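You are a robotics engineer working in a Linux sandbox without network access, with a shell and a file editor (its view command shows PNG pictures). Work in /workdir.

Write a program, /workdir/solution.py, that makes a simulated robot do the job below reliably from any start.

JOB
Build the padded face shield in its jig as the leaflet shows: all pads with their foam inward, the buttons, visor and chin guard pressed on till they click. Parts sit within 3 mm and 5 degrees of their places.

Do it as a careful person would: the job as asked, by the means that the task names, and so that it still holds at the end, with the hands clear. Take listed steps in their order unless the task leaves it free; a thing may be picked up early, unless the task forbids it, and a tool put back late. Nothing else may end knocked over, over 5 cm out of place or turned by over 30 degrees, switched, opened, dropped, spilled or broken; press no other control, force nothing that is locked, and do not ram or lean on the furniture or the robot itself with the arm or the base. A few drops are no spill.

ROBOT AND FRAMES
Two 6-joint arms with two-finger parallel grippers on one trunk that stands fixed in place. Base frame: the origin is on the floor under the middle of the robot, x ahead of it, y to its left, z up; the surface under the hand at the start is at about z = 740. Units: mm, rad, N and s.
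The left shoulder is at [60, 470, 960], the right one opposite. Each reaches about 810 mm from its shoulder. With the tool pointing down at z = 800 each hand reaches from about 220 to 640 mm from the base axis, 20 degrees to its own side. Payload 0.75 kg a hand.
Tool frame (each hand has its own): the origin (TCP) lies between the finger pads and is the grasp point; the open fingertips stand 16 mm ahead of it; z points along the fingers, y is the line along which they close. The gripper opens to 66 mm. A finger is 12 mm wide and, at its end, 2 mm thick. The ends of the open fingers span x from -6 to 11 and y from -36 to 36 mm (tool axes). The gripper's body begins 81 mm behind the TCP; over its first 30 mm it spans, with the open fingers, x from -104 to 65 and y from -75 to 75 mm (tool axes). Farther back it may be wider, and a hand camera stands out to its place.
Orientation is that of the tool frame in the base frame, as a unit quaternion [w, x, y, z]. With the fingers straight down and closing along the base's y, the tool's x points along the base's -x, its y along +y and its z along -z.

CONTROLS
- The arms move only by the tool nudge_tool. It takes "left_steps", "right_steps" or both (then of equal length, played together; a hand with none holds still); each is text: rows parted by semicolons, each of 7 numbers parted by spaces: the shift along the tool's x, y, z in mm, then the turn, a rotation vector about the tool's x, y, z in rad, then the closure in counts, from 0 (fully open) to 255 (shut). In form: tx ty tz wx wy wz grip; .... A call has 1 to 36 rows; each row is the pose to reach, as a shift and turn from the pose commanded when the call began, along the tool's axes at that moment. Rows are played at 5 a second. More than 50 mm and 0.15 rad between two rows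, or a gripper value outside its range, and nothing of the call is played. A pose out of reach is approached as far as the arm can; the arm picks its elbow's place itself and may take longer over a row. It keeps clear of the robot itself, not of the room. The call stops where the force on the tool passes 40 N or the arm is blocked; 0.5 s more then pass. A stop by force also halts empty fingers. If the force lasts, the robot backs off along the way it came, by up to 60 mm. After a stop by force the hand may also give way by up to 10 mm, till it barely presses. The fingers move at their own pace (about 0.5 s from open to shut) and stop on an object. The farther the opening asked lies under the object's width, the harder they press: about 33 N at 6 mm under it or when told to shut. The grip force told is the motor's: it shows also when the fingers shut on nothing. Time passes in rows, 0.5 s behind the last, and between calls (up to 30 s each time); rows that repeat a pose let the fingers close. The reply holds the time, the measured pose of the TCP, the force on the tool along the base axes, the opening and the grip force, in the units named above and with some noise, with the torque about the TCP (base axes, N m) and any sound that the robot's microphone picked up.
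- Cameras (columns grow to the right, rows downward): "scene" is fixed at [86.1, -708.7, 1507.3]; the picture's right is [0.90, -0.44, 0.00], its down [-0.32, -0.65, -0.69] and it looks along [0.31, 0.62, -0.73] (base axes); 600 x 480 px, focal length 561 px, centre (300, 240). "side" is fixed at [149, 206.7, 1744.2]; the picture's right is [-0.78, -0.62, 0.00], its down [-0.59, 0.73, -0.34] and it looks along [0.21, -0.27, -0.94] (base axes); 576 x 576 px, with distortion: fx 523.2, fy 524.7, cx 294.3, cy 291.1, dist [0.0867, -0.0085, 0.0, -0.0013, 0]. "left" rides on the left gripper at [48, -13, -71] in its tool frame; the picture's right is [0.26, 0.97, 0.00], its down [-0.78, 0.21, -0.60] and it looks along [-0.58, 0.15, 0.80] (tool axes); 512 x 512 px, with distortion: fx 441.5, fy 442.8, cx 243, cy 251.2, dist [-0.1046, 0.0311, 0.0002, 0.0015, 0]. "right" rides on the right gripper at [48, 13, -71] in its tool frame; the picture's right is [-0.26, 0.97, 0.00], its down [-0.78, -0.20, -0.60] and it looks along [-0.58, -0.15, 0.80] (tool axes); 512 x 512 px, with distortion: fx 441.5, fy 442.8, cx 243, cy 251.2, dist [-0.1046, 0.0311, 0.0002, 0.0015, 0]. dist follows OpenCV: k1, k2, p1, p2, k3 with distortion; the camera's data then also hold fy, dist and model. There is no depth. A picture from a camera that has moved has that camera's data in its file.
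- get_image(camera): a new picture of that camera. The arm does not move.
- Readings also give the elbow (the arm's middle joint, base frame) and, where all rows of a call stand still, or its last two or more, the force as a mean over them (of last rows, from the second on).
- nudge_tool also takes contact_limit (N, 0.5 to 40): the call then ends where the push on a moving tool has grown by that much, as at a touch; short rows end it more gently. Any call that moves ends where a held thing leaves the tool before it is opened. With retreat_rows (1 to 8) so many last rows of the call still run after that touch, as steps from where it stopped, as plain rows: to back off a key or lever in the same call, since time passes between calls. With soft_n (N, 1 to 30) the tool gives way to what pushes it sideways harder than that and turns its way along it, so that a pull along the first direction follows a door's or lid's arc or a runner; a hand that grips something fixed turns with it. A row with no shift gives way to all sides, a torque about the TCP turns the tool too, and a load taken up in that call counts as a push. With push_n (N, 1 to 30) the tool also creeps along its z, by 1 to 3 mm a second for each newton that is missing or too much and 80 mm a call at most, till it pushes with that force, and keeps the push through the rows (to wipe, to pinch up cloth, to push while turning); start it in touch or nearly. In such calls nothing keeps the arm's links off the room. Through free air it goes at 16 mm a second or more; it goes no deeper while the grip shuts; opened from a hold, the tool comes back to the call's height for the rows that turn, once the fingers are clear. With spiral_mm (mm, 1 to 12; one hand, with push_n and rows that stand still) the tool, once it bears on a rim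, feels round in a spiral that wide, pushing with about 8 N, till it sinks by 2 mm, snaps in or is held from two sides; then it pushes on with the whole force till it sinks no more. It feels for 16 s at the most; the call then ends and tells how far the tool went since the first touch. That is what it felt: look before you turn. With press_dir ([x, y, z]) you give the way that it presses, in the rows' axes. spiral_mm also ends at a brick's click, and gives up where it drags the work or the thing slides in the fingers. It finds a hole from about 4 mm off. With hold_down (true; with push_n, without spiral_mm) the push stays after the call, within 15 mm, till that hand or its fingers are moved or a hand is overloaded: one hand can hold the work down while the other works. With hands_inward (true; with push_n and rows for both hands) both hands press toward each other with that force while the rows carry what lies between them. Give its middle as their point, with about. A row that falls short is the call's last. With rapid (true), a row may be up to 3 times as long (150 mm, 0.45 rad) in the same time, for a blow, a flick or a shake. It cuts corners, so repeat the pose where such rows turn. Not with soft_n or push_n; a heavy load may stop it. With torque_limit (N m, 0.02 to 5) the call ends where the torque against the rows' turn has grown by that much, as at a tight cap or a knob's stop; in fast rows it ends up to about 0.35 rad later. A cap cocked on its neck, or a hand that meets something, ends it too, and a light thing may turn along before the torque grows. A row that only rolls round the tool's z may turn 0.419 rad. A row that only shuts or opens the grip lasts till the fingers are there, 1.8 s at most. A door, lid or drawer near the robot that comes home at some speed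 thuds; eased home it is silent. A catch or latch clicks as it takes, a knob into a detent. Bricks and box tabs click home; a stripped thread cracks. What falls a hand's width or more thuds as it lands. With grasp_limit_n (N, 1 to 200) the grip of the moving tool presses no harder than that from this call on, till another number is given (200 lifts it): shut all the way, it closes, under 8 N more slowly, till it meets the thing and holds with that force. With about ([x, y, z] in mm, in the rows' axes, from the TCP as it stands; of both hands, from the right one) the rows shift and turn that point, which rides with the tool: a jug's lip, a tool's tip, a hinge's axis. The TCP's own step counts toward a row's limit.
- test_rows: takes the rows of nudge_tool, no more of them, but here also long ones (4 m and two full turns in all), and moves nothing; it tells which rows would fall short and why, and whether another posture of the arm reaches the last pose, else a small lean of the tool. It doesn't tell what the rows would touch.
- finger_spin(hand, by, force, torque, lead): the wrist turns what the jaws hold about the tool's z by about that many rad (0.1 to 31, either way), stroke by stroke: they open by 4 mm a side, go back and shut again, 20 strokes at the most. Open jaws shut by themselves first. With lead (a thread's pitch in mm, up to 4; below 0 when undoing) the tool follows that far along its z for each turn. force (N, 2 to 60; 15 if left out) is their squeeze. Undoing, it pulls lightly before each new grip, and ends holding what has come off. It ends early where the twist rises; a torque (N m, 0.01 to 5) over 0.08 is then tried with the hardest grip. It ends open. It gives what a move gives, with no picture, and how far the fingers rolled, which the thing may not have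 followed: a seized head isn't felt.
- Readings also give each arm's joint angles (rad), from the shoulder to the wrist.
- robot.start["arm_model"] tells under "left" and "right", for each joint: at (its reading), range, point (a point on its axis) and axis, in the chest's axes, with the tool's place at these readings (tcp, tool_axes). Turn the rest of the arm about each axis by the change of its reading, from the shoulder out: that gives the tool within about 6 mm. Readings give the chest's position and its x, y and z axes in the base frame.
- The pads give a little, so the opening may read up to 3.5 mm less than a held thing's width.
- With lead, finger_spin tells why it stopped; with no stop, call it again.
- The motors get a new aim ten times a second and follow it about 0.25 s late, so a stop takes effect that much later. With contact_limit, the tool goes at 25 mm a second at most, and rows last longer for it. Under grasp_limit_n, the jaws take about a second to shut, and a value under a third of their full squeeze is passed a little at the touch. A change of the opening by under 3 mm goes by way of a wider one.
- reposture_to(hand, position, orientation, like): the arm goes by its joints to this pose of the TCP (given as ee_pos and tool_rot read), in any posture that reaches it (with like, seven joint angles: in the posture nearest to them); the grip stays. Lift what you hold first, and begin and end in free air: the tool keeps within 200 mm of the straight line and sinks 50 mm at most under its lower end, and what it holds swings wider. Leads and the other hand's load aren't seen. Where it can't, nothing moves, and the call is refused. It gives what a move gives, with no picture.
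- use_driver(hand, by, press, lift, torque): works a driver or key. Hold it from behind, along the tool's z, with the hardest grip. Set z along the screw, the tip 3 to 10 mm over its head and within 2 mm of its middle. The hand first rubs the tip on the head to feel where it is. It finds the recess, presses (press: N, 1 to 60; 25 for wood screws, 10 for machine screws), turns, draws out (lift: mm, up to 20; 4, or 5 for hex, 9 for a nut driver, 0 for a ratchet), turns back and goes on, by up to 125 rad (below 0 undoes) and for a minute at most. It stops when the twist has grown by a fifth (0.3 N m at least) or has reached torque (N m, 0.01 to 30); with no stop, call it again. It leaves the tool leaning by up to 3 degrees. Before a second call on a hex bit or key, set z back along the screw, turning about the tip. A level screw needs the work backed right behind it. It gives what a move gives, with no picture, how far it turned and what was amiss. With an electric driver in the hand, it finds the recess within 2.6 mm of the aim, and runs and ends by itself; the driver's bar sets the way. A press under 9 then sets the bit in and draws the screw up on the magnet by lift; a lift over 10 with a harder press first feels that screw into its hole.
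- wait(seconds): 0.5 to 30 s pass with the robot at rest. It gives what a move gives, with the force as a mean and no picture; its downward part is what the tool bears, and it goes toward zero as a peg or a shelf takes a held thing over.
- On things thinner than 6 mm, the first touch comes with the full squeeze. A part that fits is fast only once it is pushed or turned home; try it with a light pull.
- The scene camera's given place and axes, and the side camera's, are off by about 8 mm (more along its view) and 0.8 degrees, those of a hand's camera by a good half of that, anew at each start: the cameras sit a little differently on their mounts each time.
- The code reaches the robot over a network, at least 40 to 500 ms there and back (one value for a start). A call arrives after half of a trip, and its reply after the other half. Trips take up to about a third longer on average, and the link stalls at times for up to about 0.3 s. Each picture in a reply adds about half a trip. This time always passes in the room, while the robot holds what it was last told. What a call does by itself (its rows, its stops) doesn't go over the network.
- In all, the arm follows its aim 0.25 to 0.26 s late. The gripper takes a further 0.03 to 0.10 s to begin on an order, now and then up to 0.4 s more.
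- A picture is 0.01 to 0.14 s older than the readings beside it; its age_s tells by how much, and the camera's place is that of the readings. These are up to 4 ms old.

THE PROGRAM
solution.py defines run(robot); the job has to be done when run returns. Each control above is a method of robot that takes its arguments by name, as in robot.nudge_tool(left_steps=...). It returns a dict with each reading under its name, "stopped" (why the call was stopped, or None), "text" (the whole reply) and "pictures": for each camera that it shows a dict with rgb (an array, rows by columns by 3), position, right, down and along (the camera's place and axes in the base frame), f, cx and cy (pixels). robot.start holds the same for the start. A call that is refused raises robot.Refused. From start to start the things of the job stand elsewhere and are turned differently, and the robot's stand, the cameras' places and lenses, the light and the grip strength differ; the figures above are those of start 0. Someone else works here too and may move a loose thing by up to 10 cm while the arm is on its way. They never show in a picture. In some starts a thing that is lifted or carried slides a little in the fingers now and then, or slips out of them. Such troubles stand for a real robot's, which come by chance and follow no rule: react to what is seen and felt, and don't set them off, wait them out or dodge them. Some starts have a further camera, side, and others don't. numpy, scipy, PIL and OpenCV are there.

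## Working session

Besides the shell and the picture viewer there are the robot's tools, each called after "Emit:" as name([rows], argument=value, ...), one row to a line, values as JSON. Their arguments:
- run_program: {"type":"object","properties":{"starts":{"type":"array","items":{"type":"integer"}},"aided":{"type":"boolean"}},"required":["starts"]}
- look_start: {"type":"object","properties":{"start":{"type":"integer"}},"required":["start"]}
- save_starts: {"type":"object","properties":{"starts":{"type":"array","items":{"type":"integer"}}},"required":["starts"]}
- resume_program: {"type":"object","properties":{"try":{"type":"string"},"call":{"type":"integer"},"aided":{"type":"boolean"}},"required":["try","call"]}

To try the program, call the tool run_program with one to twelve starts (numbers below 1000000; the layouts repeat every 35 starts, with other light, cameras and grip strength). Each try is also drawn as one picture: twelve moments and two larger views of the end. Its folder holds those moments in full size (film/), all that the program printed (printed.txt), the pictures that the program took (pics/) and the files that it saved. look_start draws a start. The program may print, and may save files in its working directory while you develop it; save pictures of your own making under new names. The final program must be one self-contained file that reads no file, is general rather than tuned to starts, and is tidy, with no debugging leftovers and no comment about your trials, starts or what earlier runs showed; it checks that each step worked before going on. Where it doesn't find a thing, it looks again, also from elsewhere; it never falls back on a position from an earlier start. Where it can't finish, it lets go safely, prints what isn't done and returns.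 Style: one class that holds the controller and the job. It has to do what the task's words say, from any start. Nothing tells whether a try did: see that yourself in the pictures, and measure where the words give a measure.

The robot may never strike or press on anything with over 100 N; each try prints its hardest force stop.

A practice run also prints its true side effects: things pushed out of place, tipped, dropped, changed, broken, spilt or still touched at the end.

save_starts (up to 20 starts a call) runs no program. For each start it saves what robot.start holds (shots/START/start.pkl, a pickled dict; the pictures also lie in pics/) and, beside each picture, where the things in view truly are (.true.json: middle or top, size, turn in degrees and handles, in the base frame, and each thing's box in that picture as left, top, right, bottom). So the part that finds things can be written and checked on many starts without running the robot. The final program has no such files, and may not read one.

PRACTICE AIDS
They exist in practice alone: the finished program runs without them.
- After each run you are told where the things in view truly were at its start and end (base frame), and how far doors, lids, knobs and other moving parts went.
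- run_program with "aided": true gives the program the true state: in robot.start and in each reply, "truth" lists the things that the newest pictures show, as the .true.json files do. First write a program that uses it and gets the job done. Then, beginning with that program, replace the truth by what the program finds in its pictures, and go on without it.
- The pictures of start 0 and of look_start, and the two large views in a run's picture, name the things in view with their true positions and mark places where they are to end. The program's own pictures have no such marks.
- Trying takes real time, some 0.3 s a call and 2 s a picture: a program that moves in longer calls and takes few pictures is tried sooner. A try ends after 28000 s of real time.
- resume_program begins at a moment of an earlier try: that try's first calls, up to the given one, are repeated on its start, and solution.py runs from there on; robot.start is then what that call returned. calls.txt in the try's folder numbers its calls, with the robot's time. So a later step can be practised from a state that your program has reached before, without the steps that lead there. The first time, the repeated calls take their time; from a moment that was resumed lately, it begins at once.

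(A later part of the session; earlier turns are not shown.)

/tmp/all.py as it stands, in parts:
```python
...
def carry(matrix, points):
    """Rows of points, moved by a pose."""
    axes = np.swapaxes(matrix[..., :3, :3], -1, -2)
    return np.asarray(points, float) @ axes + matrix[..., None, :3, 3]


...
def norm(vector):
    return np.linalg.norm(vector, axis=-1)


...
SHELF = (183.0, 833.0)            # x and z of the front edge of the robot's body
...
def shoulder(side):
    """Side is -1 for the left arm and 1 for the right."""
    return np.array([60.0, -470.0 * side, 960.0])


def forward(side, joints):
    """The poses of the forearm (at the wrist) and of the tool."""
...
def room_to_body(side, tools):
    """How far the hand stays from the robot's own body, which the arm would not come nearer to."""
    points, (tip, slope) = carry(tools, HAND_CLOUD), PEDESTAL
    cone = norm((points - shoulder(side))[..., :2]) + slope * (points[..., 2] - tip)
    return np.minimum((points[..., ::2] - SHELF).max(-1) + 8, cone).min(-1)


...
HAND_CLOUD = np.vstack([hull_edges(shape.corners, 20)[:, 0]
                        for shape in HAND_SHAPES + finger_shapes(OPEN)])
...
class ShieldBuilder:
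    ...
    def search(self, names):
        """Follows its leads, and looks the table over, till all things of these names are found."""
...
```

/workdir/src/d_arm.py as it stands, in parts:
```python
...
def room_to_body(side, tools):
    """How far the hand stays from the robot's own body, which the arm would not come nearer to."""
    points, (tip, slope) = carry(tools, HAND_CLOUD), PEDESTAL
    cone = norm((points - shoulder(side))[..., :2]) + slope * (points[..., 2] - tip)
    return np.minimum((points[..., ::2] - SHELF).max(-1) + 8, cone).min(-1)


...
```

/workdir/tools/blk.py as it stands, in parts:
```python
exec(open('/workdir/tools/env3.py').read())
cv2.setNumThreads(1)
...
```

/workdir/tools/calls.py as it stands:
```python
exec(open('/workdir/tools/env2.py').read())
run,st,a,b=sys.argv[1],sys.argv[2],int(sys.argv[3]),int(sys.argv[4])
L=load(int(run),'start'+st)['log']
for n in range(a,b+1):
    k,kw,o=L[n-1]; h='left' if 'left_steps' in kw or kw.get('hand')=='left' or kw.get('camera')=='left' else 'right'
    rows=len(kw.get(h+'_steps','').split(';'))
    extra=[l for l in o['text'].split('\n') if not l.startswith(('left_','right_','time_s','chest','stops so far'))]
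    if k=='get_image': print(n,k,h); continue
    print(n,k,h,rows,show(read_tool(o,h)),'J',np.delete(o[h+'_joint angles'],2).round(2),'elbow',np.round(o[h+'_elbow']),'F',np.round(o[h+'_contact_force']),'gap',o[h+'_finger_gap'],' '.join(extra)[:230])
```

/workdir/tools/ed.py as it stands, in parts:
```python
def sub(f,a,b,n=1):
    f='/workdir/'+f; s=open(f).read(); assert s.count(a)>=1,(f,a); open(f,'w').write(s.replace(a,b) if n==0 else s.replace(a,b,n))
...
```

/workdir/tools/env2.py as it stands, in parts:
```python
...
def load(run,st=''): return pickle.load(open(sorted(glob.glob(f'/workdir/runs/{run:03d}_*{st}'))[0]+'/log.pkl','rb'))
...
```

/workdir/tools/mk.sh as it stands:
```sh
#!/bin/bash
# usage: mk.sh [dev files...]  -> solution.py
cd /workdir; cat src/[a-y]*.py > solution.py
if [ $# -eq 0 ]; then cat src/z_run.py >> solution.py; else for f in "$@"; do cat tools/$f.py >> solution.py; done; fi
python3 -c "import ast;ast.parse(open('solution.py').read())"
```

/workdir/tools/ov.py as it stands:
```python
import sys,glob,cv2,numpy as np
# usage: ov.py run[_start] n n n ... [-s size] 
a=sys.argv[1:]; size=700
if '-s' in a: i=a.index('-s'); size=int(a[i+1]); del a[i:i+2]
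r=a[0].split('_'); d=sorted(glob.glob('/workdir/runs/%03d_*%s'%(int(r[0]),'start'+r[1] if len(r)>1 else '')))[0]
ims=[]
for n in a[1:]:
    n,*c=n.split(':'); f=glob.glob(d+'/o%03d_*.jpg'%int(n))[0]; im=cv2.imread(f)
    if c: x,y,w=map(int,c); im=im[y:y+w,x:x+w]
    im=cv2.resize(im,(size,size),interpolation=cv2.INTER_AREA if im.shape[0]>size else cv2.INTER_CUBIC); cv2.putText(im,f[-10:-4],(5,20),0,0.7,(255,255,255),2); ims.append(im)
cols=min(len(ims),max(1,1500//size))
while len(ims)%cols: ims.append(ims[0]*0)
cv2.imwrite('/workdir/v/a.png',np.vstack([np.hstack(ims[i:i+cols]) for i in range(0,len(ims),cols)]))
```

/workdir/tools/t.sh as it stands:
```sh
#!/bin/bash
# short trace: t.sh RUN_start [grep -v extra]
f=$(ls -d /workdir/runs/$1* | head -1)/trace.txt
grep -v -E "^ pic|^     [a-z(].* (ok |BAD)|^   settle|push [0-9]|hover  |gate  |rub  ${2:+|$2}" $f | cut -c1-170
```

```bash
cd /workdir && tools/t.sh 031_start17 | cut -c1-200 | tail -70; ls shots/17 shots/17/pics
```

```text
   #5 new jig (410.8 -8.6 740.0 | 0.0 -0.0 yaw -0.6)
   #5 new button (431.6 -228.6 740.0 | 0.0 -0.0 yaw -9.2)
   #5 new button (473.8 -258.9 740.0 | 0.0 -0.0 yaw 59.9)
   #5 new temple pad (498.4 -174.2 740.0 | 0.0 -0.0 yaw -166.2)
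   #8 new temple pad (223.0 -143.5 740.0 | 0.0 -0.0 yaw -179.3)
   #12 new frame (331.6 250.6 740.0 | 0.0 -0.0 yaw 109.1)
   #14 new strap (613.6 283.2 740.0 | 0.0 -0.0 yaw -83.9)
   #22 new wide pad (293.8 -203.9 740.0 | 0.0 -0.0 yaw 88.9)
   #22 new wide pad (212.5 -243.0 740.0 | 0.0 -0.0 yaw -176.1)
   #24 new wide pad (236.1 -465.3 740.0 | 0.0 -0.0 yaw -160.1)
   #46 new wide pad (580.9 -44.0 740.0 | 0.0 -0.0 yaw -128.0)
   #67 new visor (661.8 -325.5 740.0 | 0.0 -0.0 yaw -103.7)
   #75 new chin guard (354.7 -374.0 740.0 | 0.0 -0.0 yaw -64.4)
   #78 ===== frame left cost 2.9 w 3.3 lean 7 cant 0 skew -0 [316. 295.]
   #86 picked [-0.6  0.  -0.4] gap 2.4
      lineup   #88 (-79.7 268.2 24.2 | -0.1 -0.1 yaw 109.4) doubt 1.09 sdz 1.4 F [ 0.2 -2.  -7.3] gap 2.4
      pressed  #110 (0.9 -0.3 1.1 | -0.8 -0.3 yaw -0.1) doubt 0.52 sdz 0.5 F [-2.6  4.8  6.5] gap 2.5
      end2     #115 (-0.5 -0.1 0.5 | -0.2 -0.2 yaw -0.5) doubt 0.21 sdz 0.2
   #119 ===== strap left cost 1.7 w 3.2 lean 7 cant 0 skew -0 [611. 302.]
   #130 picked [ 0.3  0.  -2.5] gap 2.4
      lineup   #132 (266.9 304.0 15.1 | -0.7 0.0 yaw -83.4) doubt 1.16 sdz 1.4 F [ 3.  -1.  -7.4] gap 2.4
      pressed  #156 (0.8 -1.5 1.0 | -1.0 -0.9 yaw 0.1) doubt 0.58 sdz 0.5 F [ 3.5 -8.1  2.8] gap 2.4
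      end2     #161 (-0.1 -1.1 -0.6 | 0.2 1.5 yaw 0.1) doubt 0.32 sdz 0.3
   #164 ===== button right cost 1.7 w 17.0 lean 7 cant 0 skew 150 [ 428. -221.]
   #173 picked [-1.  0.  0.] gap 16.0
      lineup   #175 (-271.8 -88.9 4.0 | 0.2 0.3 yaw 39.2) doubt 0.58 sdz 0.9 F [ 0.   0.6 -7.5] gap 16.0
   #192 nudge_tool None ['heard: snap']
      pressed  #192 (0.4 0.1 0.3 | -1.3 -0.3 yaw 0.2) doubt 0.46 sdz 0.5 F [ 8.7 15.3  2.7] gap 16.0
   #199 ===== button right cost 1.5 w 17.0 lean 0 cant 0 skew 120 [ 469. -252.]
   #210 picked [-0.   0.  -0.1] gap 16.0
      lineup   #212 (-194.1 72.7 3.7 | -0.3 0.3 yaw 22.8) doubt 0.71 sdz 0.8 F [ 0.8  0.2 -7. ] gap 16.0
   #226 nudge_tool None ['heard: snap']
      pressed  #226 (-0.2 -1.1 0.1 | -0.3 -0.4 yaw 0.2) doubt 0.30 sdz 0.3 F [-2.6 -4.   4.6] gap 16.0
   #233 nudge_tool stopped in row 11 (right hand): the arm was blocked (arm near the robot's body); the commanded pose is now the measured one ["stopped in row 11 (right 
Setback: the right arm was stopped: stopped in row 11 (right hand): the arm was blocked (arm near the robot's body); the commanded pose is now the measured one.
Setback: the right arm was stopped: out of reach.
Setback: the right arm was stopped: out of reach.
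Setback: the right arm was stopped: out of reach.
Setback: the right arm was stopped: out of reach.
Setback: the right arm was stopped: out of reach.
   #260 ===== wide pad right cost 2.6 w 18.0 lean 14 cant 0 skew 0 [ 214. -245.]
   #269 picked [-0.1  0.   0.8] gap 17.4
      lineup   #271 (-220.4 269.5 21.5 | 0.9 -0.2 yaw 94.3) doubt 0.88 sdz 0.8 F [-0.1 -0.4 -7.9] gap 17.4
      pressed  #296 (0.1 -0.2 0.2 | 0.1 -0.0 yaw 0.1) doubt 0.60 sdz 0.6 F [13.  12.4  4.9] gap 17.4
   #304 refind wide pad right False 
   #306 refind wide pad right True (-0.4 3.2 5.7 | 3.2 -2.0 yaw -0.6)
      end5     #310 (1.2 -0.2 0.3 | 1.9 -0.2 yaw 0.3) doubt 0.30 sdz 0.4
   #313 ===== wide pad right cost 6.5 w 36.0 lean 14 cant 0 skew -0 [ 293. -203.]
   #321 picked [-0.5  0.  -0. ] gap 34.9
      lineup   #323 (-45.6 283.6 23.9 | -1.0 -0.4 yaw -45.8) doubt 0.70 sdz 0.7 F [ 0.7  0.6 -7.7] gap 34.9
      pressed  #345 (-0.5 0.5 -0.2 | -0.2 -0.2 yaw 0.2) doubt 0.55 sdz 0.6 F [-6.9 -6.8 -1. ] gap 34.9
      end2     #350 (-0.0 0.0 -0.0 | -0.7 -0.3 yaw -0.2) doubt 0.21 sdz 0.3
   #355 ===== wide pad right cost 3.8 w 18.0 lean 7 cant 0 skew 0 [ 237. -467.]
Setback: the right arm was stopped: out of reach.
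   #361 nudge_tool stopped in row 13 (right hand): the arm was blocked (arm near the robot's body); the commanded pose is now the measured one ["stopped in row 13 (right 
Setback: the right arm was stopped: stopped in row 13 (right hand): the arm was blocked (arm near the robot's body); the commanded pose is now the measured one.
Setback: the right arm was stopped: out of reach.
Setback: the right arm was stopped: out of reach.
Setback: the right arm was stopped: out of reach.
Setback: the right arm was stopped: out of reach.
Setback: the right arm was stopped: out of reach.
Setback: the right arm was stopped: out of reach.
Not done: fit the wide pad, fit the wide pad, fit the temple pad, fit the temple pad, fit the visor, fit the chin guard.
shots/17:
pics
start.pkl

shots/17/pics:
000_left.json
000_left.png
000_left.true.json
000_right.json
000_right.png
000_right.true.json
000_scene.json
000_scene.png
000_scene.true.json
000_side.json
000_side.png
000_side.true.json
```

```bash
cd /workdir && python3 tools/calls.py 031 17 228 262 | cut -c1-330 | head -60; python3 tools/calls.py 031 17 353 366 | cut -c1-330
```

```text
228 nudge_tool right 3 (339.3 -90.1 787.9 | -1.5 2.1 yaw -31.7) J [ 0.92  0.64  1.57  0.05  0.91 -1.7 ] elbow [ 197. -290. 1166.] F [-1. -2. -2.] gap 26.0 right joints allow a turn about the tool's z of: [4.712, -1.222]
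229 nudge_tool right 3 (340.1 -88.1 824.3 | -1.9 2.3 yaw -31.4) J [ 0.92  0.57  1.55  0.05  0.99 -1.7 ] elbow [ 188. -301. 1180.] F [ 1.  1. -7.] gap 26.0 right joints allow a turn about the tool's z of: [4.712, -1.222]
230 get_image left
231 nudge_tool left 18 (324.1 414.3 1049.8 | 2.1 -1.2 yaw 170.0) J [ 0.23 -0.28  1.9  -0.04  1.54  0.06] elbow [  35.  476. 1265.] F [ 8. -3.  3.] gap 66.0 left joints allow a turn about the tool's z of: [2.967, -2.967]
232 nudge_tool left 2 (300.7 446.2 1050.4 | -3.7 -0.2 yaw -179.8) J [ 0.04 -0.39  1.99  0.06  1.54  0.04] elbow [   2.  473. 1260.] F [ 9. -1.  3.] gap 66.0 left joints allow a turn about the tool's z of: [2.967, -2.967]
233 nudge_tool right 11 (164.2 -369.1 926.9 | 9.1 -37.2 yaw -42.0) J [ 1.37 -0.28  2.5  -0.42  1.47 -0.81] elbow [  55. -495. 1265.] F [-2. -5.  0.] gap 66.0 right joints allow a turn about the tool's z of: [3.84, -2.094] stopped in row 11 (right hand): the arm was blocked (arm near the robot's body); the commanded pose is now t
234 nudge_tool left 2 (302.4 446.0 1071.3 | -3.8 0.6 yaw -180.0) J [ 0.04 -0.39  1.92  0.07  1.6   0.05] elbow [   1.  473. 1260.] F [-4. -0. -5.] gap 66.0 left joints allow a turn about the tool's z of: [2.967, -2.967]
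235 nudge_tool right 2 (166.6 -363.2 946.8 | 8.3 -36.1 yaw -42.4) J [ 1.36 -0.32  2.45 -0.42  1.53 -0.85] elbow [  52. -508. 1263.] F [ 0.  0. -5.] gap 66.0 right joints allow a turn about the tool's z of: [3.84, -2.094]
236 reposture_to right 1 (165.5 -364.3 948.7 | 8.4 -36.2 yaw -42.5) J [ 1.36 -0.33  2.45 -0.42  1.54 -0.85] elbow [  52. -510. 1263.] F [ 3.  6. -3.] gap 66.0 
237 nudge_tool right 2 (161.5 -411.4 939.3 | 5.1 -43.3 yaw -45.1) J [ 1.44 -0.43  2.62 -0.48  1.57 -0.71] elbow [  51. -540. 1258.] F [ 1.  6. -2.] gap 66.0 right hand out of reach, approached as far as the arm can: row 2 (row 2: the arm would meet the robot's body; short by 20.0 mm and 0.052 rad) right joints allow a turn about
238 nudge_tool left 2 (305.8 445.9 1091.8 | -3.8 0.5 yaw 179.9) J [ 0.04 -0.37  1.84  0.07  1.66  0.05] elbow [   6.  472. 1261.] F [-6. -0. -5.] gap 66.0 left joints allow a turn about the tool's z of: [2.967, -2.967]
239 nudge_tool right 2 (162.1 -411.2 959.7 | 4.7 -43.5 yaw -45.8) J [ 1.44 -0.48  2.57 -0.49  1.66 -0.74] elbow [  49. -555. 1254.] F [ 0.  1. -5.] gap 66.0 right joints allow a turn about the tool's z of: [3.665, -2.269]
240 reposture_to right 1 (162.4 -410.4 960.8 | 4.8 -43.1 yaw -45.3) J [ 1.44 -0.49  2.57 -0.49  1.66 -0.76] elbow [  49. -557. 1253.] F [-1.  3. -3.] gap 66.0 
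241 nudge_tool right 1 (162.4 -415.9 952.3 | 4.4 -44.4 yaw -45.8) J [ 1.45 -0.48  2.61 -0.5   1.63 -0.72] elbow [  50. -554. 1254.] F [-0.  1.  4.] gap 66.0 right hand out of reach, approached as far as the arm can: row 1 (row 1: the arm would meet the robot's body; short by 21.0 mm and 0.052 rad) right joints allow a turn about
242 nudge_tool left 2 (309.8 446.3 1111.2 | -3.8 0.2 yaw 179.9) J [ 0.04 -0.35  1.76  0.07  1.73  0.05] elbow [  13.  472. 1262.] F [-6.  0. -6.] gap 66.0 left joints allow a turn about the tool's z of: [2.967, -2.967]
243 nudge_tool right 2 (164.4 -414.0 972.9 | 3.8 -44.0 yaw -45.8) J [ 1.44 -0.53  2.56 -0.51  1.7  -0.77] elbow [  48. -569. 1249.] F [-0. -0. -5.] gap 66.0 right joints allow a turn about the tool's z of: [3.84, -2.269]
244 reposture_to right 1 (164.0 -414.0 973.9 | 3.9 -44.2 yaw -45.7) J [ 1.45 -0.53  2.56 -0.51  1.71 -0.77] elbow [  48. -569. 1249.] F [ 3.  3. -5.] gap 66.0 
245 nudge_tool left 2 (302.4 447.6 1050.6 | -3.6 -0.6 yaw -179.6) J [ 0.04 -0.38  1.98  0.06  1.54  0.04] elbow [   5.  472. 1261.] F [ 8. -0.  3.] gap 66.0 left joints allow a turn about the tool's z of: [2.967, -2.967]
246 nudge_tool right 2 (163.8 -418.8 958.3 | 3.6 -44.9 yaw -46.6) J [ 1.45 -0.5   2.6  -0.51  1.66 -0.72] elbow [  49. -561. 1252.] F [ 0. -1.  4.] gap 66.0 right hand out of reach, approached as far as the arm can: row 2 (row 2: the arm would meet the robot's body; short by 26.0 mm and 0.035 rad) right joints allow a turn about
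247 nudge_tool left 2 (303.4 447.3 1070.9 | -3.6 -0.2 yaw -179.7) J [ 0.04 -0.38  1.92  0.06  1.6   0.05] elbow [   4.  472. 1261.] F [-6.  0. -5.] gap 66.0 left joints allow a turn about the tool's z of: [2.967, -2.967]
248 nudge_tool right 2 (164.5 -418.4 976.3 | 3.4 -44.8 yaw -46.4) J [ 1.45 -0.55  2.56 -0.52  1.73 -0.76] elbow [  48. -574. 1247.] F [ 1.  0. -6.] gap 66.0 right joints allow a turn about the tool's z of: [3.84, -2.269]
249 reposture_to right 1 (164.2 -417.8 978.0 | 3.4 -44.9 yaw -46.6) J [ 1.45 -0.55  2.56 -0.52  1.73 -0.77] elbow [  48. -574. 1247.] F [ 1.  1. -7.] gap 66.0 
250 nudge_tool right 2 (164.5 -420.4 962.1 | 3.2 -45.4 yaw -46.8) J [ 1.45 -0.51  2.6  -0.52  1.68 -0.72] elbow [  49. -565. 1251.] F [1. 1. 5.] gap 66.0 right hand out of reach, approached as far as the arm can: row 1 (row 1: the arm would meet the robot's body; short by 4.0 mm and 0.0 rad) right joints allow a turn about the t
251 nudge_tool left 2 (306.4 448.4 1090.5 | -3.6 -0.1 yaw -179.8) J [ 0.04 -0.36  1.84  0.06  1.67  0.04] elbow [   8.  472. 1261.] F [-6. -1. -5.] gap 66.0 left joints allow a turn about the tool's z of: [2.967, -2.967]
252 nudge_tool right 2 (165.7 -419.9 980.1 | 3.2 -45.2 yaw -46.7) J [ 1.45 -0.56  2.56 -0.52  1.74 -0.77] elbow [  47. -577. 1246.] F [-0.  1. -5.] gap 66.0 right joints allow a turn about the tool's z of: [3.84, -2.269]
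253 reposture_to right 1 (165.7 -419.8 980.9 | 3.1 -45.2 yaw -46.8) J [ 1.45 -0.56  2.56 -0.52  1.74 -0.77] elbow [  47. -577. 1246.] F [ 0.  2. -6.] gap 66.0 
254 nudge_tool right 2 (165.0 -421.6 963.1 | 3.0 -45.7 yaw -47.1) J [ 1.45 -0.52  2.6  -0.52  1.68 -0.72] elbow [  49. -566. 1250.] F [1. 0. 4.] gap 66.0 right hand out of reach, approached as far as the arm can: row 1 (row 1: the arm would meet the robot's body; short by 5.0 mm and 0.0 rad) right joints allow a turn about the t
255 nudge_tool left 2 (309.9 448.5 1111.0 | -3.6 -0.5 yaw 179.8) J [ 0.04 -0.34  1.75  0.06  1.74  0.04] elbow [  15.  472. 1263.] F [-5. -0. -6.] gap 66.0 left joints allow a turn about the tool's z of: [2.967, -2.967]
256 nudge_tool right 2 (166.1 -419.9 982.4 | 2.8 -45.3 yaw -46.6) J [ 1.46 -0.56  2.56 -0.53  1.75 -0.78] elbow [  47. -579. 1245.] F [-1.  0. -6.] gap 66.0 right joints allow a turn about the tool's z of: [3.84, -2.269]
257 reposture_to right 1 (166.4 -419.9 983.4 | 2.7 -45.3 yaw -46.8) J [ 1.46 -0.56  2.56 -0.53  1.75 -0.78] elbow [  47. -580. 1245.] F [ 0.  1. -5.] gap 66.0 
258 nudge_tool left 2 (302.7 446.9 1050.6 | -3.8 -0.6 yaw -179.6) J [ 0.04 -0.38  1.98  0.07  1.54  0.04] elbow [   5.  472. 1261.] F [7. 0. 4.] gap 66.0 left joints allow a turn about the tool's z of: [2.967, -2.967]
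259 nudge_tool right 5 (183.6 -231.0 947.7 | 7.8 -32.5 yaw -43.7) J [ 1.37  0.06  2.   -0.37  1.55 -0.87] elbow [  76. -393. 1256.] F [-2. -6.  1.] gap 66.0 right joints allow a turn about the tool's z of: [3.84, -2.094]
260 get_image right
261 nudge_tool right 14 (213.4 -241.7 803.7 | -2.0 15.4 yaw 2.2) J [ 0.82  0.23  2.28  0.3   0.82 -2.58] elbow [ 146. -377. 1238.] F [2. 2. 4.] gap 30.0 right joints allow a turn about the tool's z of: [5.585, -0.349]
262 get_image right
353 nudge_tool right 18 (469.7 -471.7 981.8 | 16.2 -14.3 yaw 169.2) J [-0.15  0.34  1.42  0.3   1.62  0.05] elbow [ 214. -493. 1223.] F [13. -2. -0.] gap 65.9 right joints allow a turn about the tool's z of: [2.967, -2.967]
354 nudge_tool right 14 (210.4 -543.1 943.4 | 23.7 -41.6 yaw 119.3) J [-1.11 -0.12  2.4   0.54  1.6  -0.02] elbow [  70. -490. 1265.] F [ 0. -2.  4.] gap 65.9 right joints allow a turn about the tool's z of: [2.967, -2.967]
355 get_image right
356 nudge_tool right 18 (230.1 -474.8 866.1 | -8.1 6.4 yaw 27.4) J [-0.1  -0.25  2.57  0.07  1.    2.53] elbow [  43. -468. 1265.] F [ 8. -1. -2.] gap 29.9 right joints allow a turn about the tool's z of: [0.524, -5.585]
357 nudge_tool right 4 (238.9 -465.8 807.2 | -2.0 6.2 yaw 17.9) J [ 0.02 -0.04  2.64  0.    0.66  2.84] elbow [ 106. -469. 1262.] F [ 1. -1.  5.] gap 29.9 right hand out of reach, approached as far as the arm can: row 4 (row 4: the arm would meet the robot's body; short by 5.0 mm and 0.0 rad) right joints allow a turn about the 
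358 nudge_tool left 2 (302.4 447.4 1072.4 | -3.6 -0.5 yaw -179.8) J [ 0.04 -0.38  1.91  0.06  1.61  0.04] elbow [   4.  472. 1261.] F [-6. -0. -5.] gap 66.0 left joints allow a turn about the tool's z of: [2.967, -2.967]
359 nudge_tool right 2 (240.5 -466.0 826.6 | -1.8 5.4 yaw 18.2) J [ 0.02 -0.13  2.63  0.    0.74  2.84] elbow [  80. -470. 1265.] F [-1. -0. -8.] gap 29.9 right joints allow a turn about the tool's z of: [0.175, -5.76]
360 reposture_to right 1 (242.0 -465.4 828.3 | -2.0 5.5 yaw 18.3) J [ 0.02 -0.13  2.62  0.01  0.75  2.84] elbow [  80. -470. 1265.] F [-3.  1. -4.] gap 29.9 
361 nudge_tool right 18 (207.6 -434.3 870.9 | -10.4 9.4 yaw 92.9) J [ 0.36 -0.29  2.59 -0.11  1.07  1.96] elbow [  33. -480. 1265.] F [3. 2. 0.] gap 65.9 right joints allow a turn about the tool's z of: [1.047, -4.887] stopped in row 13 (right hand): the arm was blocked (arm near the robot's body); the commanded pose is now the 
362 nudge_tool left 2 (302.9 447.2 1092.0 | -3.6 -0.5 yaw -179.9) J [ 0.04 -0.37  1.84  0.06  1.68  0.05] elbow [   6.  472. 1261.] F [-6.  0. -5.] gap 66.0 left joints allow a turn about the tool's z of: [2.967, -2.967]
363 nudge_tool right 2 (210.9 -433.2 891.8 | -9.5 9.2 yaw 92.5) J [ 0.36 -0.35  2.55 -0.1   1.16  1.96] elbow [  16. -487. 1262.] F [ 2.  0. -6.] gap 65.9 right joints allow a turn about the tool's z of: [1.047, -4.887]
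364 reposture_to right 1 (209.5 -433.0 892.6 | -9.9 9.0 yaw 93.0) J [ 0.36 -0.35  2.55 -0.1   1.16  1.95] elbow [  15. -487. 1262.] F [ 1.  1. -6.] gap 65.9 
365 nudge_tool right 18 (198.9 -427.3 895.6 | -14.2 7.9 yaw 117.8) J [ 0.48 -0.37  2.56 -0.14  1.21  1.66] elbow [  14. -494. 1261.] F [ 7.  3. -2.] gap 65.9 right hand out of reach, approached as far as the arm can: row 4 (row 4: the arm would meet the robot's body; short by 3.0 mm and 0.087 rad) right joints allow a turn about
366 nudge_tool left 2 (303.2 447.2 1111.3 | -3.6 -0.5 yaw 179.9) J [ 0.04 -0.36  1.77  0.06  1.74  0.05] elbow [   9.  472. 1262.] F [-7.  0. -6.] gap 66.0 left joints allow a turn about the tool's z of: [2.967, -2.967]
```

```bash
cd /workdir && cat tools/calls.py; cat > /tmp/b1.py <<'E'
exec(open('/workdir/tools/env3.py').read())
import re,collections
out=pickle.load(open('/workdir/runs/032_start17/body.pkl','rb'))
c=collections.Counter(re.sub(r'[-\d.]+','N',o[2])[:200] for o in out)
for k,v in c.most_common(8): print(v,k)
for o in [o for o in out if 'body' in o[2]][:3]: print(o[2])
E
python3 /tmp/b1.py
```

```text
exec(open('/workdir/tools/env2.py').read())
run,st,a,b=sys.argv[1],sys.argv[2],int(sys.argv[3]),int(sys.argv[4])
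L=load(int(run),'start'+st)['log']
for n in range(a,b+1):
    k,kw,o=L[n-1]; h='left' if 'left_steps' in kw or kw.get('hand')=='left' or kw.get('camera')=='left' else 'right'
    rows=len(kw.get(h+'_steps','').split(';'))
    extra=[l for l in o['text'].split('\n') if not l.startswith(('left_','right_','time_s','chest','stops so far'))]
    if k=='get_image': print(n,k,h); continue
    print(n,k,h,rows,show(read_tool(o,h)),'J',np.delete(o[h+'_joint angles'],2).round(2),'elbow',np.round(o[h+'_elbow']),'F',np.round(o[h+'_contact_force']),'gap',o[h+'_finger_gap'],' '.join(extra)[:230])
578 every row is in reach
35 right hand would fall short: row N, N, N, N, N, N, N, N, N, N, N, N, N, N, N, N, N, N, N, N, N, N, N, N, N, N, N, N, N, N, N (row N: joint N at its end (N is at the shoulder); short by N mm and N rad;
12 right hand would fall short: row N, N, N, N, N, N, N, N, N, N, N, N, N, N, N, N, N, N, N, N, N, N, N, N, N, N, N, N, N, N, N, N (row N: joint N at its end (N is at the shoulder); short by N mm and N r
9 left hand would fall short: row N, N, N, N, N, N, N, N, N, N, N, N, N, N, N, N, N, N, N, N, N, N, N, N, N, N, N, N, N, N, N (row N: joint N at its end (N is at the shoulder); short by N mm and N rad; 
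7 right hand would fall short: row N (row N: the arm would meet the robot's body; short by N mm and N rad; no clear posture reaches the last pose from here; it does with the tool turned by [N, N, N] rad
5 right hand would fall short: row N, N (row N: the arm would meet the robot's body; short by N mm and N rad; no clear posture reaches the last pose from here)
5 right hand would fall short: row N, N, N, N, N (row N: the arm would meet the robot's body; short by N mm and N rad; no clear posture reaches the last pose from here)
5 left hand would fall short: row N, N, N, N, N, N, N, N, N, N, N, N, N, N, N, N, N, N, N, N, N, N, N, N, N, N, N, N, N, N, N, N (row N: joint N at its end (N is at the shoulder); short by N mm and N ra
right hand would fall short: row 34, 35, 36 (row 34: the arm would meet the robot's body; short by 7.0 mm and 0.017 rad; no clear posture reaches the last pose from here; it does with the tool turned by [-0.401, -0.052, -0.332] rad about the base axes)
right hand would fall short: row 36 (row 36: the arm would meet the robot's body; short by 5.0 mm and 0.017 rad; no clear posture reaches the last pose from here; it does with the tool turned by [-0.07, 0.436, -0.279] rad about the base axes)
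right hand would fall short: row 30, 31, 32, 33, 34, 35, 36 (row 30: the arm would meet the robot's body; short by 6.0 mm and 0.017 rad; no clear posture reaches the last pose from here)
```

```bash
cd /workdir && cat tools/why.py; cat > /tmp/b2.py <<'E'
exec(open('/workdir/tools/env3.py').read())
import re
out=pickle.load(open('/workdir/runs/032_start17/body.pkl','rb'))
ok=[];bad=[]
for side,path,t in out:
    if t.startswith('every'): ok+=[(side,q) for q in path[-8:]]
    elif 'body' in t:
        n=int(re.search(r'\(row (\d+)',t).group(1))
        if 'would meet' in t.split(';')[0]: bad.append((side,path[n-1])); ok.append((side,path[n-2]))
def f(L):
    r=[]
    for s,q in L:
        T=forward(s,q)[1]; P=carry(T,HAND_CLOUD); rad=norm((P-shoulder(s))[:,:2]); cone=rad+0.42*(P[:,2]-1155); i=cone.argmin()
        r.append((room_to_body(s,T),cone.min(),rad[i],P[i,2],*HAND_CLOUD[i],*T[:3,3]-(60,-470*s,0)))
    return np.array(r)
A,B=f(ok),f(bad)
np.set_printoptions(precision=0,suppress=True,linewidth=200)
print(len(A),len(B)); print(B[np.argsort(B[:,1])]); print('ok percentiles',np.percentile(A[:,1],[0,1,2,5,10,20,50])); print(A[np.argsort(A[:,1])][:15])
E
python3 /tmp/b2.py
```

```text
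exec(open('/workdir/tools/env2.py').read())
from rep import thaw
ims=[]
for nm in sys.argv[1:]:
    b=thaw(ShieldBuilder,nm); thing,end=b.args; P=b.where(thing)
    print(nm,thing.name,show(P),'leave',[round(b.grip_costs(a,thing,end,False)[0].min(),1) for a in b.arms])
    for arm in b.arms:
        g=thing.kind.grips; tools=raised(P@g.tools,APPROACH); joints,costs=b.postures(arm,tools); costs=costs.max(0)[0]
        ok=np.flatnonzero(np.isfinite(costs))
        far=norm(wrist_from_shoulder(arm.side,tools)).max(0)[0]
        if not len(ok): print('  ',arm.name,'none reachable; least far %.0f'%far.min(),joints[0,0,far.argmin()]); continue
        for k in ok[np.argsort(costs[ok])][:6]:
            s='   %s k%d w%d lean %d cost %.1f'%(arm.name,k,g.width[k],(k%15)*7-49,costs[k])
            for name,cloud in (('clutter',b.clutter),('things',np.vstack([carry(b.where(t),t.solid.cloud) for t in b.things]))):
                r=b.room(arm,joints[:,0,k],g.opening[k],cloud); s+=' %s f %.1f b %.1f'%(name,r[0].min(),r[1].min())
            print(s)
    im=np.full((380,630,3),255,np.uint8); px=lambda p:(int((560-p[1])/2),int((950-p[0])/2))
    for p in b.clutter[np.argsort(b.clutter[:,2])]: cv2.circle(im,px(p),3,cv2.applyColorMap(np.uint8([[(p[2]-740)*0.9]]),cv2.COLORMAP_JET)[0,0].tolist(),-1)
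    for t in b.things:
        for p in carry(b.where(t),t.solid.cloud): cv2.circle(im,px(p),0,(0,0,255) if t is thing else (0,0,0),-1)
    cv2.putText(im,nm,(5,20),0,0.7,(0,0,0)); ims.append(im)
sheet(ims,2)
4664 40
[[ -49.  -49.   35.  956.   10.   34.   16.   65.  -27.  969.]
 [ -48.  -48.   25.  981.   31.   75.  -62.   84.  -74.  943.]
 [ -40.  -40.   43.  959.   12.  -39.    6.   68.  -43.  973.]
 [ -38.  -38.   56.  931.   10.   34.   16.   60.  -54.  947.]
 [ -36.  -36.   64.  917.   -3.  -34.   16.   92.  -22.  929.]
 [ -33.  -33.   65.  923.   10.   34.   16.   98.  -31.  932.]
 [ -29.  -29.   34. 1005.   12.   75.  -62.  112.   -4.  986.]
 [ -26.  -26.   42.  992.   -7.  -39.    6.   78.   23.  999.]
 [ -23.  -23.   75.  922.   -3.  -34.   16.   83.  -70.  916.]
 [ -23.  -23.   92.  881.   31.   75.  -62.  179.    3.  864.]
 [ -20.  -20.   77.  924.  -26.  -75.  -62.  139.   45.  855.]
 [ -20.  -20.   86.  902.   10.   34.   16.  123.   20.  893.]
 [ -20.  -20.   87.  901.   10.  -34.   16.  103.  -20.  930.]
 [ -18.  -18.  102.  869.   10.  -34.   16.   67. -110.  880.]
 [ -18.  -18.   73.  937.   31.   75.  -62.   76.  125.  866.]
 [ -18.  -18.   53.  988.   19.   56.  -32.   73.   78.  994.]
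 [ -17.  -17.   63.  964.   12.   75.  -62.  107.   85.  899.]
 [ -16.  -16.   56.  984.   40.  -66.  -62.   72.   88.  904.]
 [ -16.  -16.   61.  973.   40.  -75.  -74.  138.  -14.  892.]
 [ -15.  -15.   75.  941.   31.  -75.  -62.  123.  -92.  877.]
 [ -15.  -15.   96.  891.   10.  -34.   16.  128.   25.  881.]
 [ -14.  -14.  103.  876.   10.  -34.   16.  111.   88.  878.]
 [ -14.  -14.   94.  897.   -7.  -39.    6.  123.   49.  885.]
 [ -14.  -14.   85.  920.   15.   48.  -12.  125.  -36.  902.]
 [ -14.  -14.   91.  906.    3.   35.   16.  123.  -38.  910.]
 [ -13.  -13.  113.  853.   10.  -34.   16.  137.  -12.  869.]
 [ -12.  -12.   95.  900.   10.  -34.   16.  103.  -65.  908.]
 [ -11.  -11.  107.  874.   -3.   34.   16.  140.   32.  884.]
 [ -11.  -11.   90.  914.   12.   39.    6.  117.   57.  909.]
 [ -11.  -11.  100.  890.   -7.  -39.    6.   96. -101.  893.]
 [  -9.   -9.  108.  876.   15.  -48.  -12.  111. -100.  884.]
 [  -8.   -8.   46. 1024.  -13.  -48.  -12.   92.  -12. 1020.]
 [  -8.   -8.  109.  876.   12.   39.    6.  131.  -72.  868.]
 [  -8.   -8.  113.  867.    3.  -35.   16.  134.   66.  876.]
 [  -8.   -8.   99.  900.   10.   34.   16.  115.   63.  879.]
 [  -8.   -8.  105.  887.   -3.  -34.   16.  129.   44.  874.]
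 [  -8.   -8.  113.  868.    3.   35.   16.  131.  -76.  873.]
 [  -7.   -7.  111.  873.    3.   35.   16.  114.  -95.  877.]
 [  -4.   -4.  113.  878.   -7.   39.    6.  112. -105.  875.]
 [  -2.   -2.  130.  840.   -3.  -34.   16.  143.   62.  825.]]
ok percentiles [-39. -11.  -5.  10.  24.  43.  80.]
[[ -39.  -39.   43.  960.   10.   34.   16.   74.  -25.  973.]
 [ -37.  -37.   34.  986.   31.   75.  -62.   94.  -72.  948.]
 [ -35.  -35.   14. 1038.   40.   75.  -99.   93.  -96. 1012.]
 [ -35.  -35.   33.  993. -104.   -9.  -81.   84.   96.  901.]
 [ -31.  -31.   50.  962.   10.  -34.   16.   81.  -11.  978.]
 [ -31.  -31.   51.  960.   12.  -39.    6.   68.  -55.  974.]
 [ -30.  -30.   33. 1005.    3.  -35.   16.   64.  -29. 1015.]
 [ -29.  -29.   24. 1028.   40.   75.  -74.  101.  -90. 1017.]
 [ -28.  -28.   52.  965.   -3.   34.   16.   74.   41.  966.]
 [ -27.  -27.   66.  934.   10.   34.   16.   70.  -57.  950.]
 [ -26.  -26.   31. 1019.  -26.   75.  -62.   94.  -50.  955.]
 [ -26.  -26.   74.  917.   60.  -19.  -62.  101.   59.  901.]
 [ -25.  -25.   41.  996. -104.   -9.  -81.   92.   99.  905.]
 [ -25.  -25.   74.  919.   -3.  -34.   16.  102.  -20.  932.]
 [ -24.  -24.   59.  958.   10.  -34.   16.   88.  -17.  975.]]
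```

```bash
cd /workdir && cat tools/ed.py && python3 - <<'E'
exec(open('/workdir/tools/ed.py').read())
sub(D,"""    cone = norm((points - shoulder(side))[..., :2]) + slope * (points[..., 2] - tip)
""","""    cone = norm((points - shoulder(side))[..., :2]) - slope * (tip - points[..., 2].clip(SHELF[1]))
""")
E
tools/mk.sh dev x11 && (OMP_NUM_THREADS=1 python3 tools/plans.py "[17,23,15]" & OMP_NUM_THREADS=1 python3 tools/plans.py "[33,12,32]"; wait)
```

```text
def sub(f,a,b,n=1):
    f='/workdir/'+f; s=open(f).read(); assert s.count(a)>=1,(f,a); open(f,'w').write(s.replace(a,b) if n==0 else s.replace(a,b,n))
def between(f,a,b,new):
    f='/workdir/'+f; s=open(f).read(); i=s.index(a); j=s.index(b,i) if b else len(s); open(f,'w').write(s[:i]+new+s[j:])
A,B,C,D,E,F,G,H,I='src/a_head.py src/b_solids.py src/c_parts.py src/d_arm.py src/e_vision.py src/f_find.py src/g_class.py src/h_plan.py src/i_hand.py'.split()
17  27s  Wr3>(520,-370) Cr2>(490,-370)
33  46s  Wl9 Wr2>(310,-70) Wr10>(340,-69) Tr6>(310,-69)
23  25s  Wr4>(519,-580)
12  23s 
15  43s  Wr2>(430,-190) Tr3>(370,-130) Vr2>(340,-100)
32  32s  Wr4>(310,-429) Tl8 Vr2>(310,-129)
```

```bash
cd /workdir && grep -n -A40 '#3[23][0-9] ===== wide pad' runs/031_start23/trace.txt | cut -c1-170 | head -60; python3 tools/calls.py 031 23 331 340 | cut -c1-150
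```

```text
615:   #331 ===== wide pad right cost 10.3 w 18.0 lean 14 cant 0 skew 17 [ 265. -504.]
616- pic o082_r #334 (265.1 -504.8 802.8 | -0.5 14.0 yaw -77.4) gap 29.6
617-     wide pad ok  share 1.00 n 44 surprise 0.1 [-0.   0.  -0.3] [0.  0.  0.1]
618-     jig ok  share 0.95 n 36 surprise 0.1 [-0.2  0.1  0.3] [0.1 0.  0. ]
619-     wide pad ok  share 0.99 n 68 surprise 0.3 [-0.1  0.3  0. ] [0. 0. 0.]
620-     strap ok  share 0.98 n 114 surprise 0.6 [0.1 0.  0.1] [-0.  0. -0.]
621-     chin guard ok  share 0.91 n 20 surprise 2.6 [ 0.4 -0.1  0.6] [-0.  -0.1  0.1]
622-   settle 1 calls, left 0.70 [ 0.32 -0.33  0.45]
623-   settle 3 calls, left 4.41 [ 4.15 -1.07  4.04]
624-   #339 nudge_tool stopped in row 1 (right hand): the force on the tool passed its limit at 40 N (the readings are from after the stop); the commanded pose is now the
625-Setback: the right arm was stopped: stopped in row 1 (right hand): the force on the tool passed its limit at 40 N (the readings are from after the stop); the commande
626- pic o083_r #344 (229.0 -435.1 940.1 | 1.0 -48.9 yaw -77.2) gap 65.9
627-     chin guard ok  share 1.00 n 34 surprise 0.6 [0.4 0.8 0.5] [ 0.1 -0.1  0.1]
628-     wide pad ok  share 1.00 n 18 surprise 0.5 [0.3 0.1 0.4] [ 0.  -0.  -0.1]
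629-     wide pad ok  share 1.00 n 34 surprise 3.3 [ 0.2 -0.7 -0. ] [0.  0.  0.3]
630-   #344 ===== wide pad right cost 8.0 w 18.0 lean 7 cant 0 skew 0 [ 265. -504.]
631- pic o084_r #346 (265.2 -501.6 802.0 | -0.6 7.1 yaw -94.1) gap 29.6
632-     wide pad ok  share 1.00 n 26 surprise 1.2 [ 0.1 -0.8 -0. ] [-0.  0.  1.]
633-   settle 1 calls, left 0.95 [ 0.29  0.89 -0.06]
634-   settle 1 calls, left 0.94 [0.57 0.69 0.  ]
635-   settle 2 calls, left 1.31 [ 1.23 -0.29 -0.47]
636- pic o085_r #351 (264.6 -502.6 760.2 | 0.6 6.7 yaw -93.1) gap 29.6
637-     wide pad ok  share 0.80 n 35 surprise 0.1 [ 0.1  0.1 -0.1] [-0.1  0.  -0. ]
638-     wide pad ok  share 0.94 n 16 surprise 0.1 [-0.1  0.2  0.2] [ 0. -0.  0.]
639-   #352 picked [0.8 0.  0.6] gap 17.2
640-      push 0   #353 (-445.4 -168.6 22.8 | 0.2 0.2 yaw 42.0) doubt 1.09 sdz 1.1 F [-2.   0.6 -8.6] gap 17.2
641- pic o086_r #354 (270.0 -504.4 792.4 | 0.3 6.7 yaw -93.0) gap 17.2
642-     wide pad ok  share 1.00 n 34 surprise 0.5 [0.2 0.1 0.2] [-0.7 -0.1 -0.2]
643-      lineup   #354 (-445.5 -169.3 23.4 | -0.6 0.1 yaw 41.9) doubt 0.85 sdz 0.9 F [-2.   0.6 -8.6] gap 17.2
644- pic o087_r #357 (467.8 -66.7 795.0 | 0.8 6.3 yaw -134.8) gap 17.2
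645-     frame ok  share 0.85 n 76 surprise 11.9 [ 0.3 -0.  -0.2] [ 0.6 -0.1 -0.5]
646-     wide pad ok  share 0.63 n 26 surprise 0.6 [-0.3 -0.   0.4] [-0.2  0.2 -0.2]
647-     jig ok  share 0.85 n 50 surprise 14.1 [-0.1 -0.3 -0.4] [-0.4 -0.2  0.4]
648-     visor ok  share 0.95 n 37 surprise 1.2 [-0.   0.3  0.1] [ 0.  -0.   0.1]
649- pic o088_l #359 (405.8 50.4 859.6 | -44.4 17.7 yaw 158.8) gap 65.5
650-     frame ok  share 0.93 n 150 surprise 3.9 [-1.   0.  -0.6] [-0.2  0.1 -0.4]
651-     wide pad ok  share 0.97 n 32 surprise 6.1 [ 0.9 -0.1 -1.1] [-0.2 -1.4  0.1]
652-     jig ok  share 0.89 n 108 surprise 6.6 [ 0.2  0.3 -0.1] [ 0.1 -0.   0.2]
653-     chin guard ok  share 0.91 n 159 surprise 6.1 [ 1.3  0.3 -0.5] [ 0.1 -0.   0.2]
654-     visor ok  share 0.76 n 133 surprise 0.9 [-0.1 -0.1 -0.2] [ 0.  0. -0.]
655-      hover    #359 (0.7 1.0 24.0 | -0.5 -0.1 yaw 0.5) doubt 0.22 sdz 0.2 F [-3.  -1.9  2.1] gap 17.2
331 get_image right
332 nudge_tool right 18 (265.4 -518.6 859.9 | 22.7 14.8 yaw -138.3) J [-0.56  0.01  2.4   0.39  1.11 -1.58] elbow [ 113. -503. 1260.] F [ 7. -6. -3.] 
333 nudge_tool right 9 (261.6 -499.9 805.5 | -0.2 16.1 yaw -79.1) J [-0.38  0.06  2.56  0.37  0.71 -2.44] elbow [ 131. -498. 1256.] F [ 2. -1.  4.] ga
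334 get_image right
335 nudge_tool right 2 (259.6 -499.7 784.4 | 1.3 17.1 yaw -79.5) J [-0.38  0.15  2.55  0.39  0.66 -2.48] elbow [ 157. -509. 1247.] F [-7.  2.  5.] gap
336 nudge_tool right 1 (263.0 -500.5 775.9 | -0.3 16.2 yaw -79.5) J [-0.38  0.18  2.56  0.44  0.59 -2.52] elbow [ 165. -512. 1244.] F [ 0. -3. 29.] ga
337 nudge_tool right 1 (263.0 -500.6 776.0 | 0.1 16.4 yaw -80.0) J [-0.38  0.18  2.56  0.44  0.6  -2.52] elbow [ 165. -512. 1244.] F [-9.  1. 27.] gap
338 nudge_tool right 1 (263.2 -500.6 775.9 | 0.2 16.5 yaw -80.1) J [-0.38  0.18  2.56  0.44  0.6  -2.51] elbow [ 166. -513. 1244.] F [-8.  4. 26.] gap
339 nudge_tool right 1 (263.3 -500.6 773.8 | 0.2 16.6 yaw -79.9) J [-0.38  0.2   2.56  0.44  0.6  -2.52] elbow [ 168. -514. 1243.] F [ 5. -1. -8.] gap
340 nudge_tool left 2 (297.7 453.4 1067.2 | 2.1 0.2 yaw 176.7) J [ 0.1  -0.4   1.95 -0.04  1.59  0.04] elbow [  -2.  476. 1259.] F [-4. -0. -6.] gap 6
```

```bash
cd /workdir && rm -f v/a.png; python3 tools/ov.py 31_23 82 84 85 -s 600
```

```text
(no output)
```

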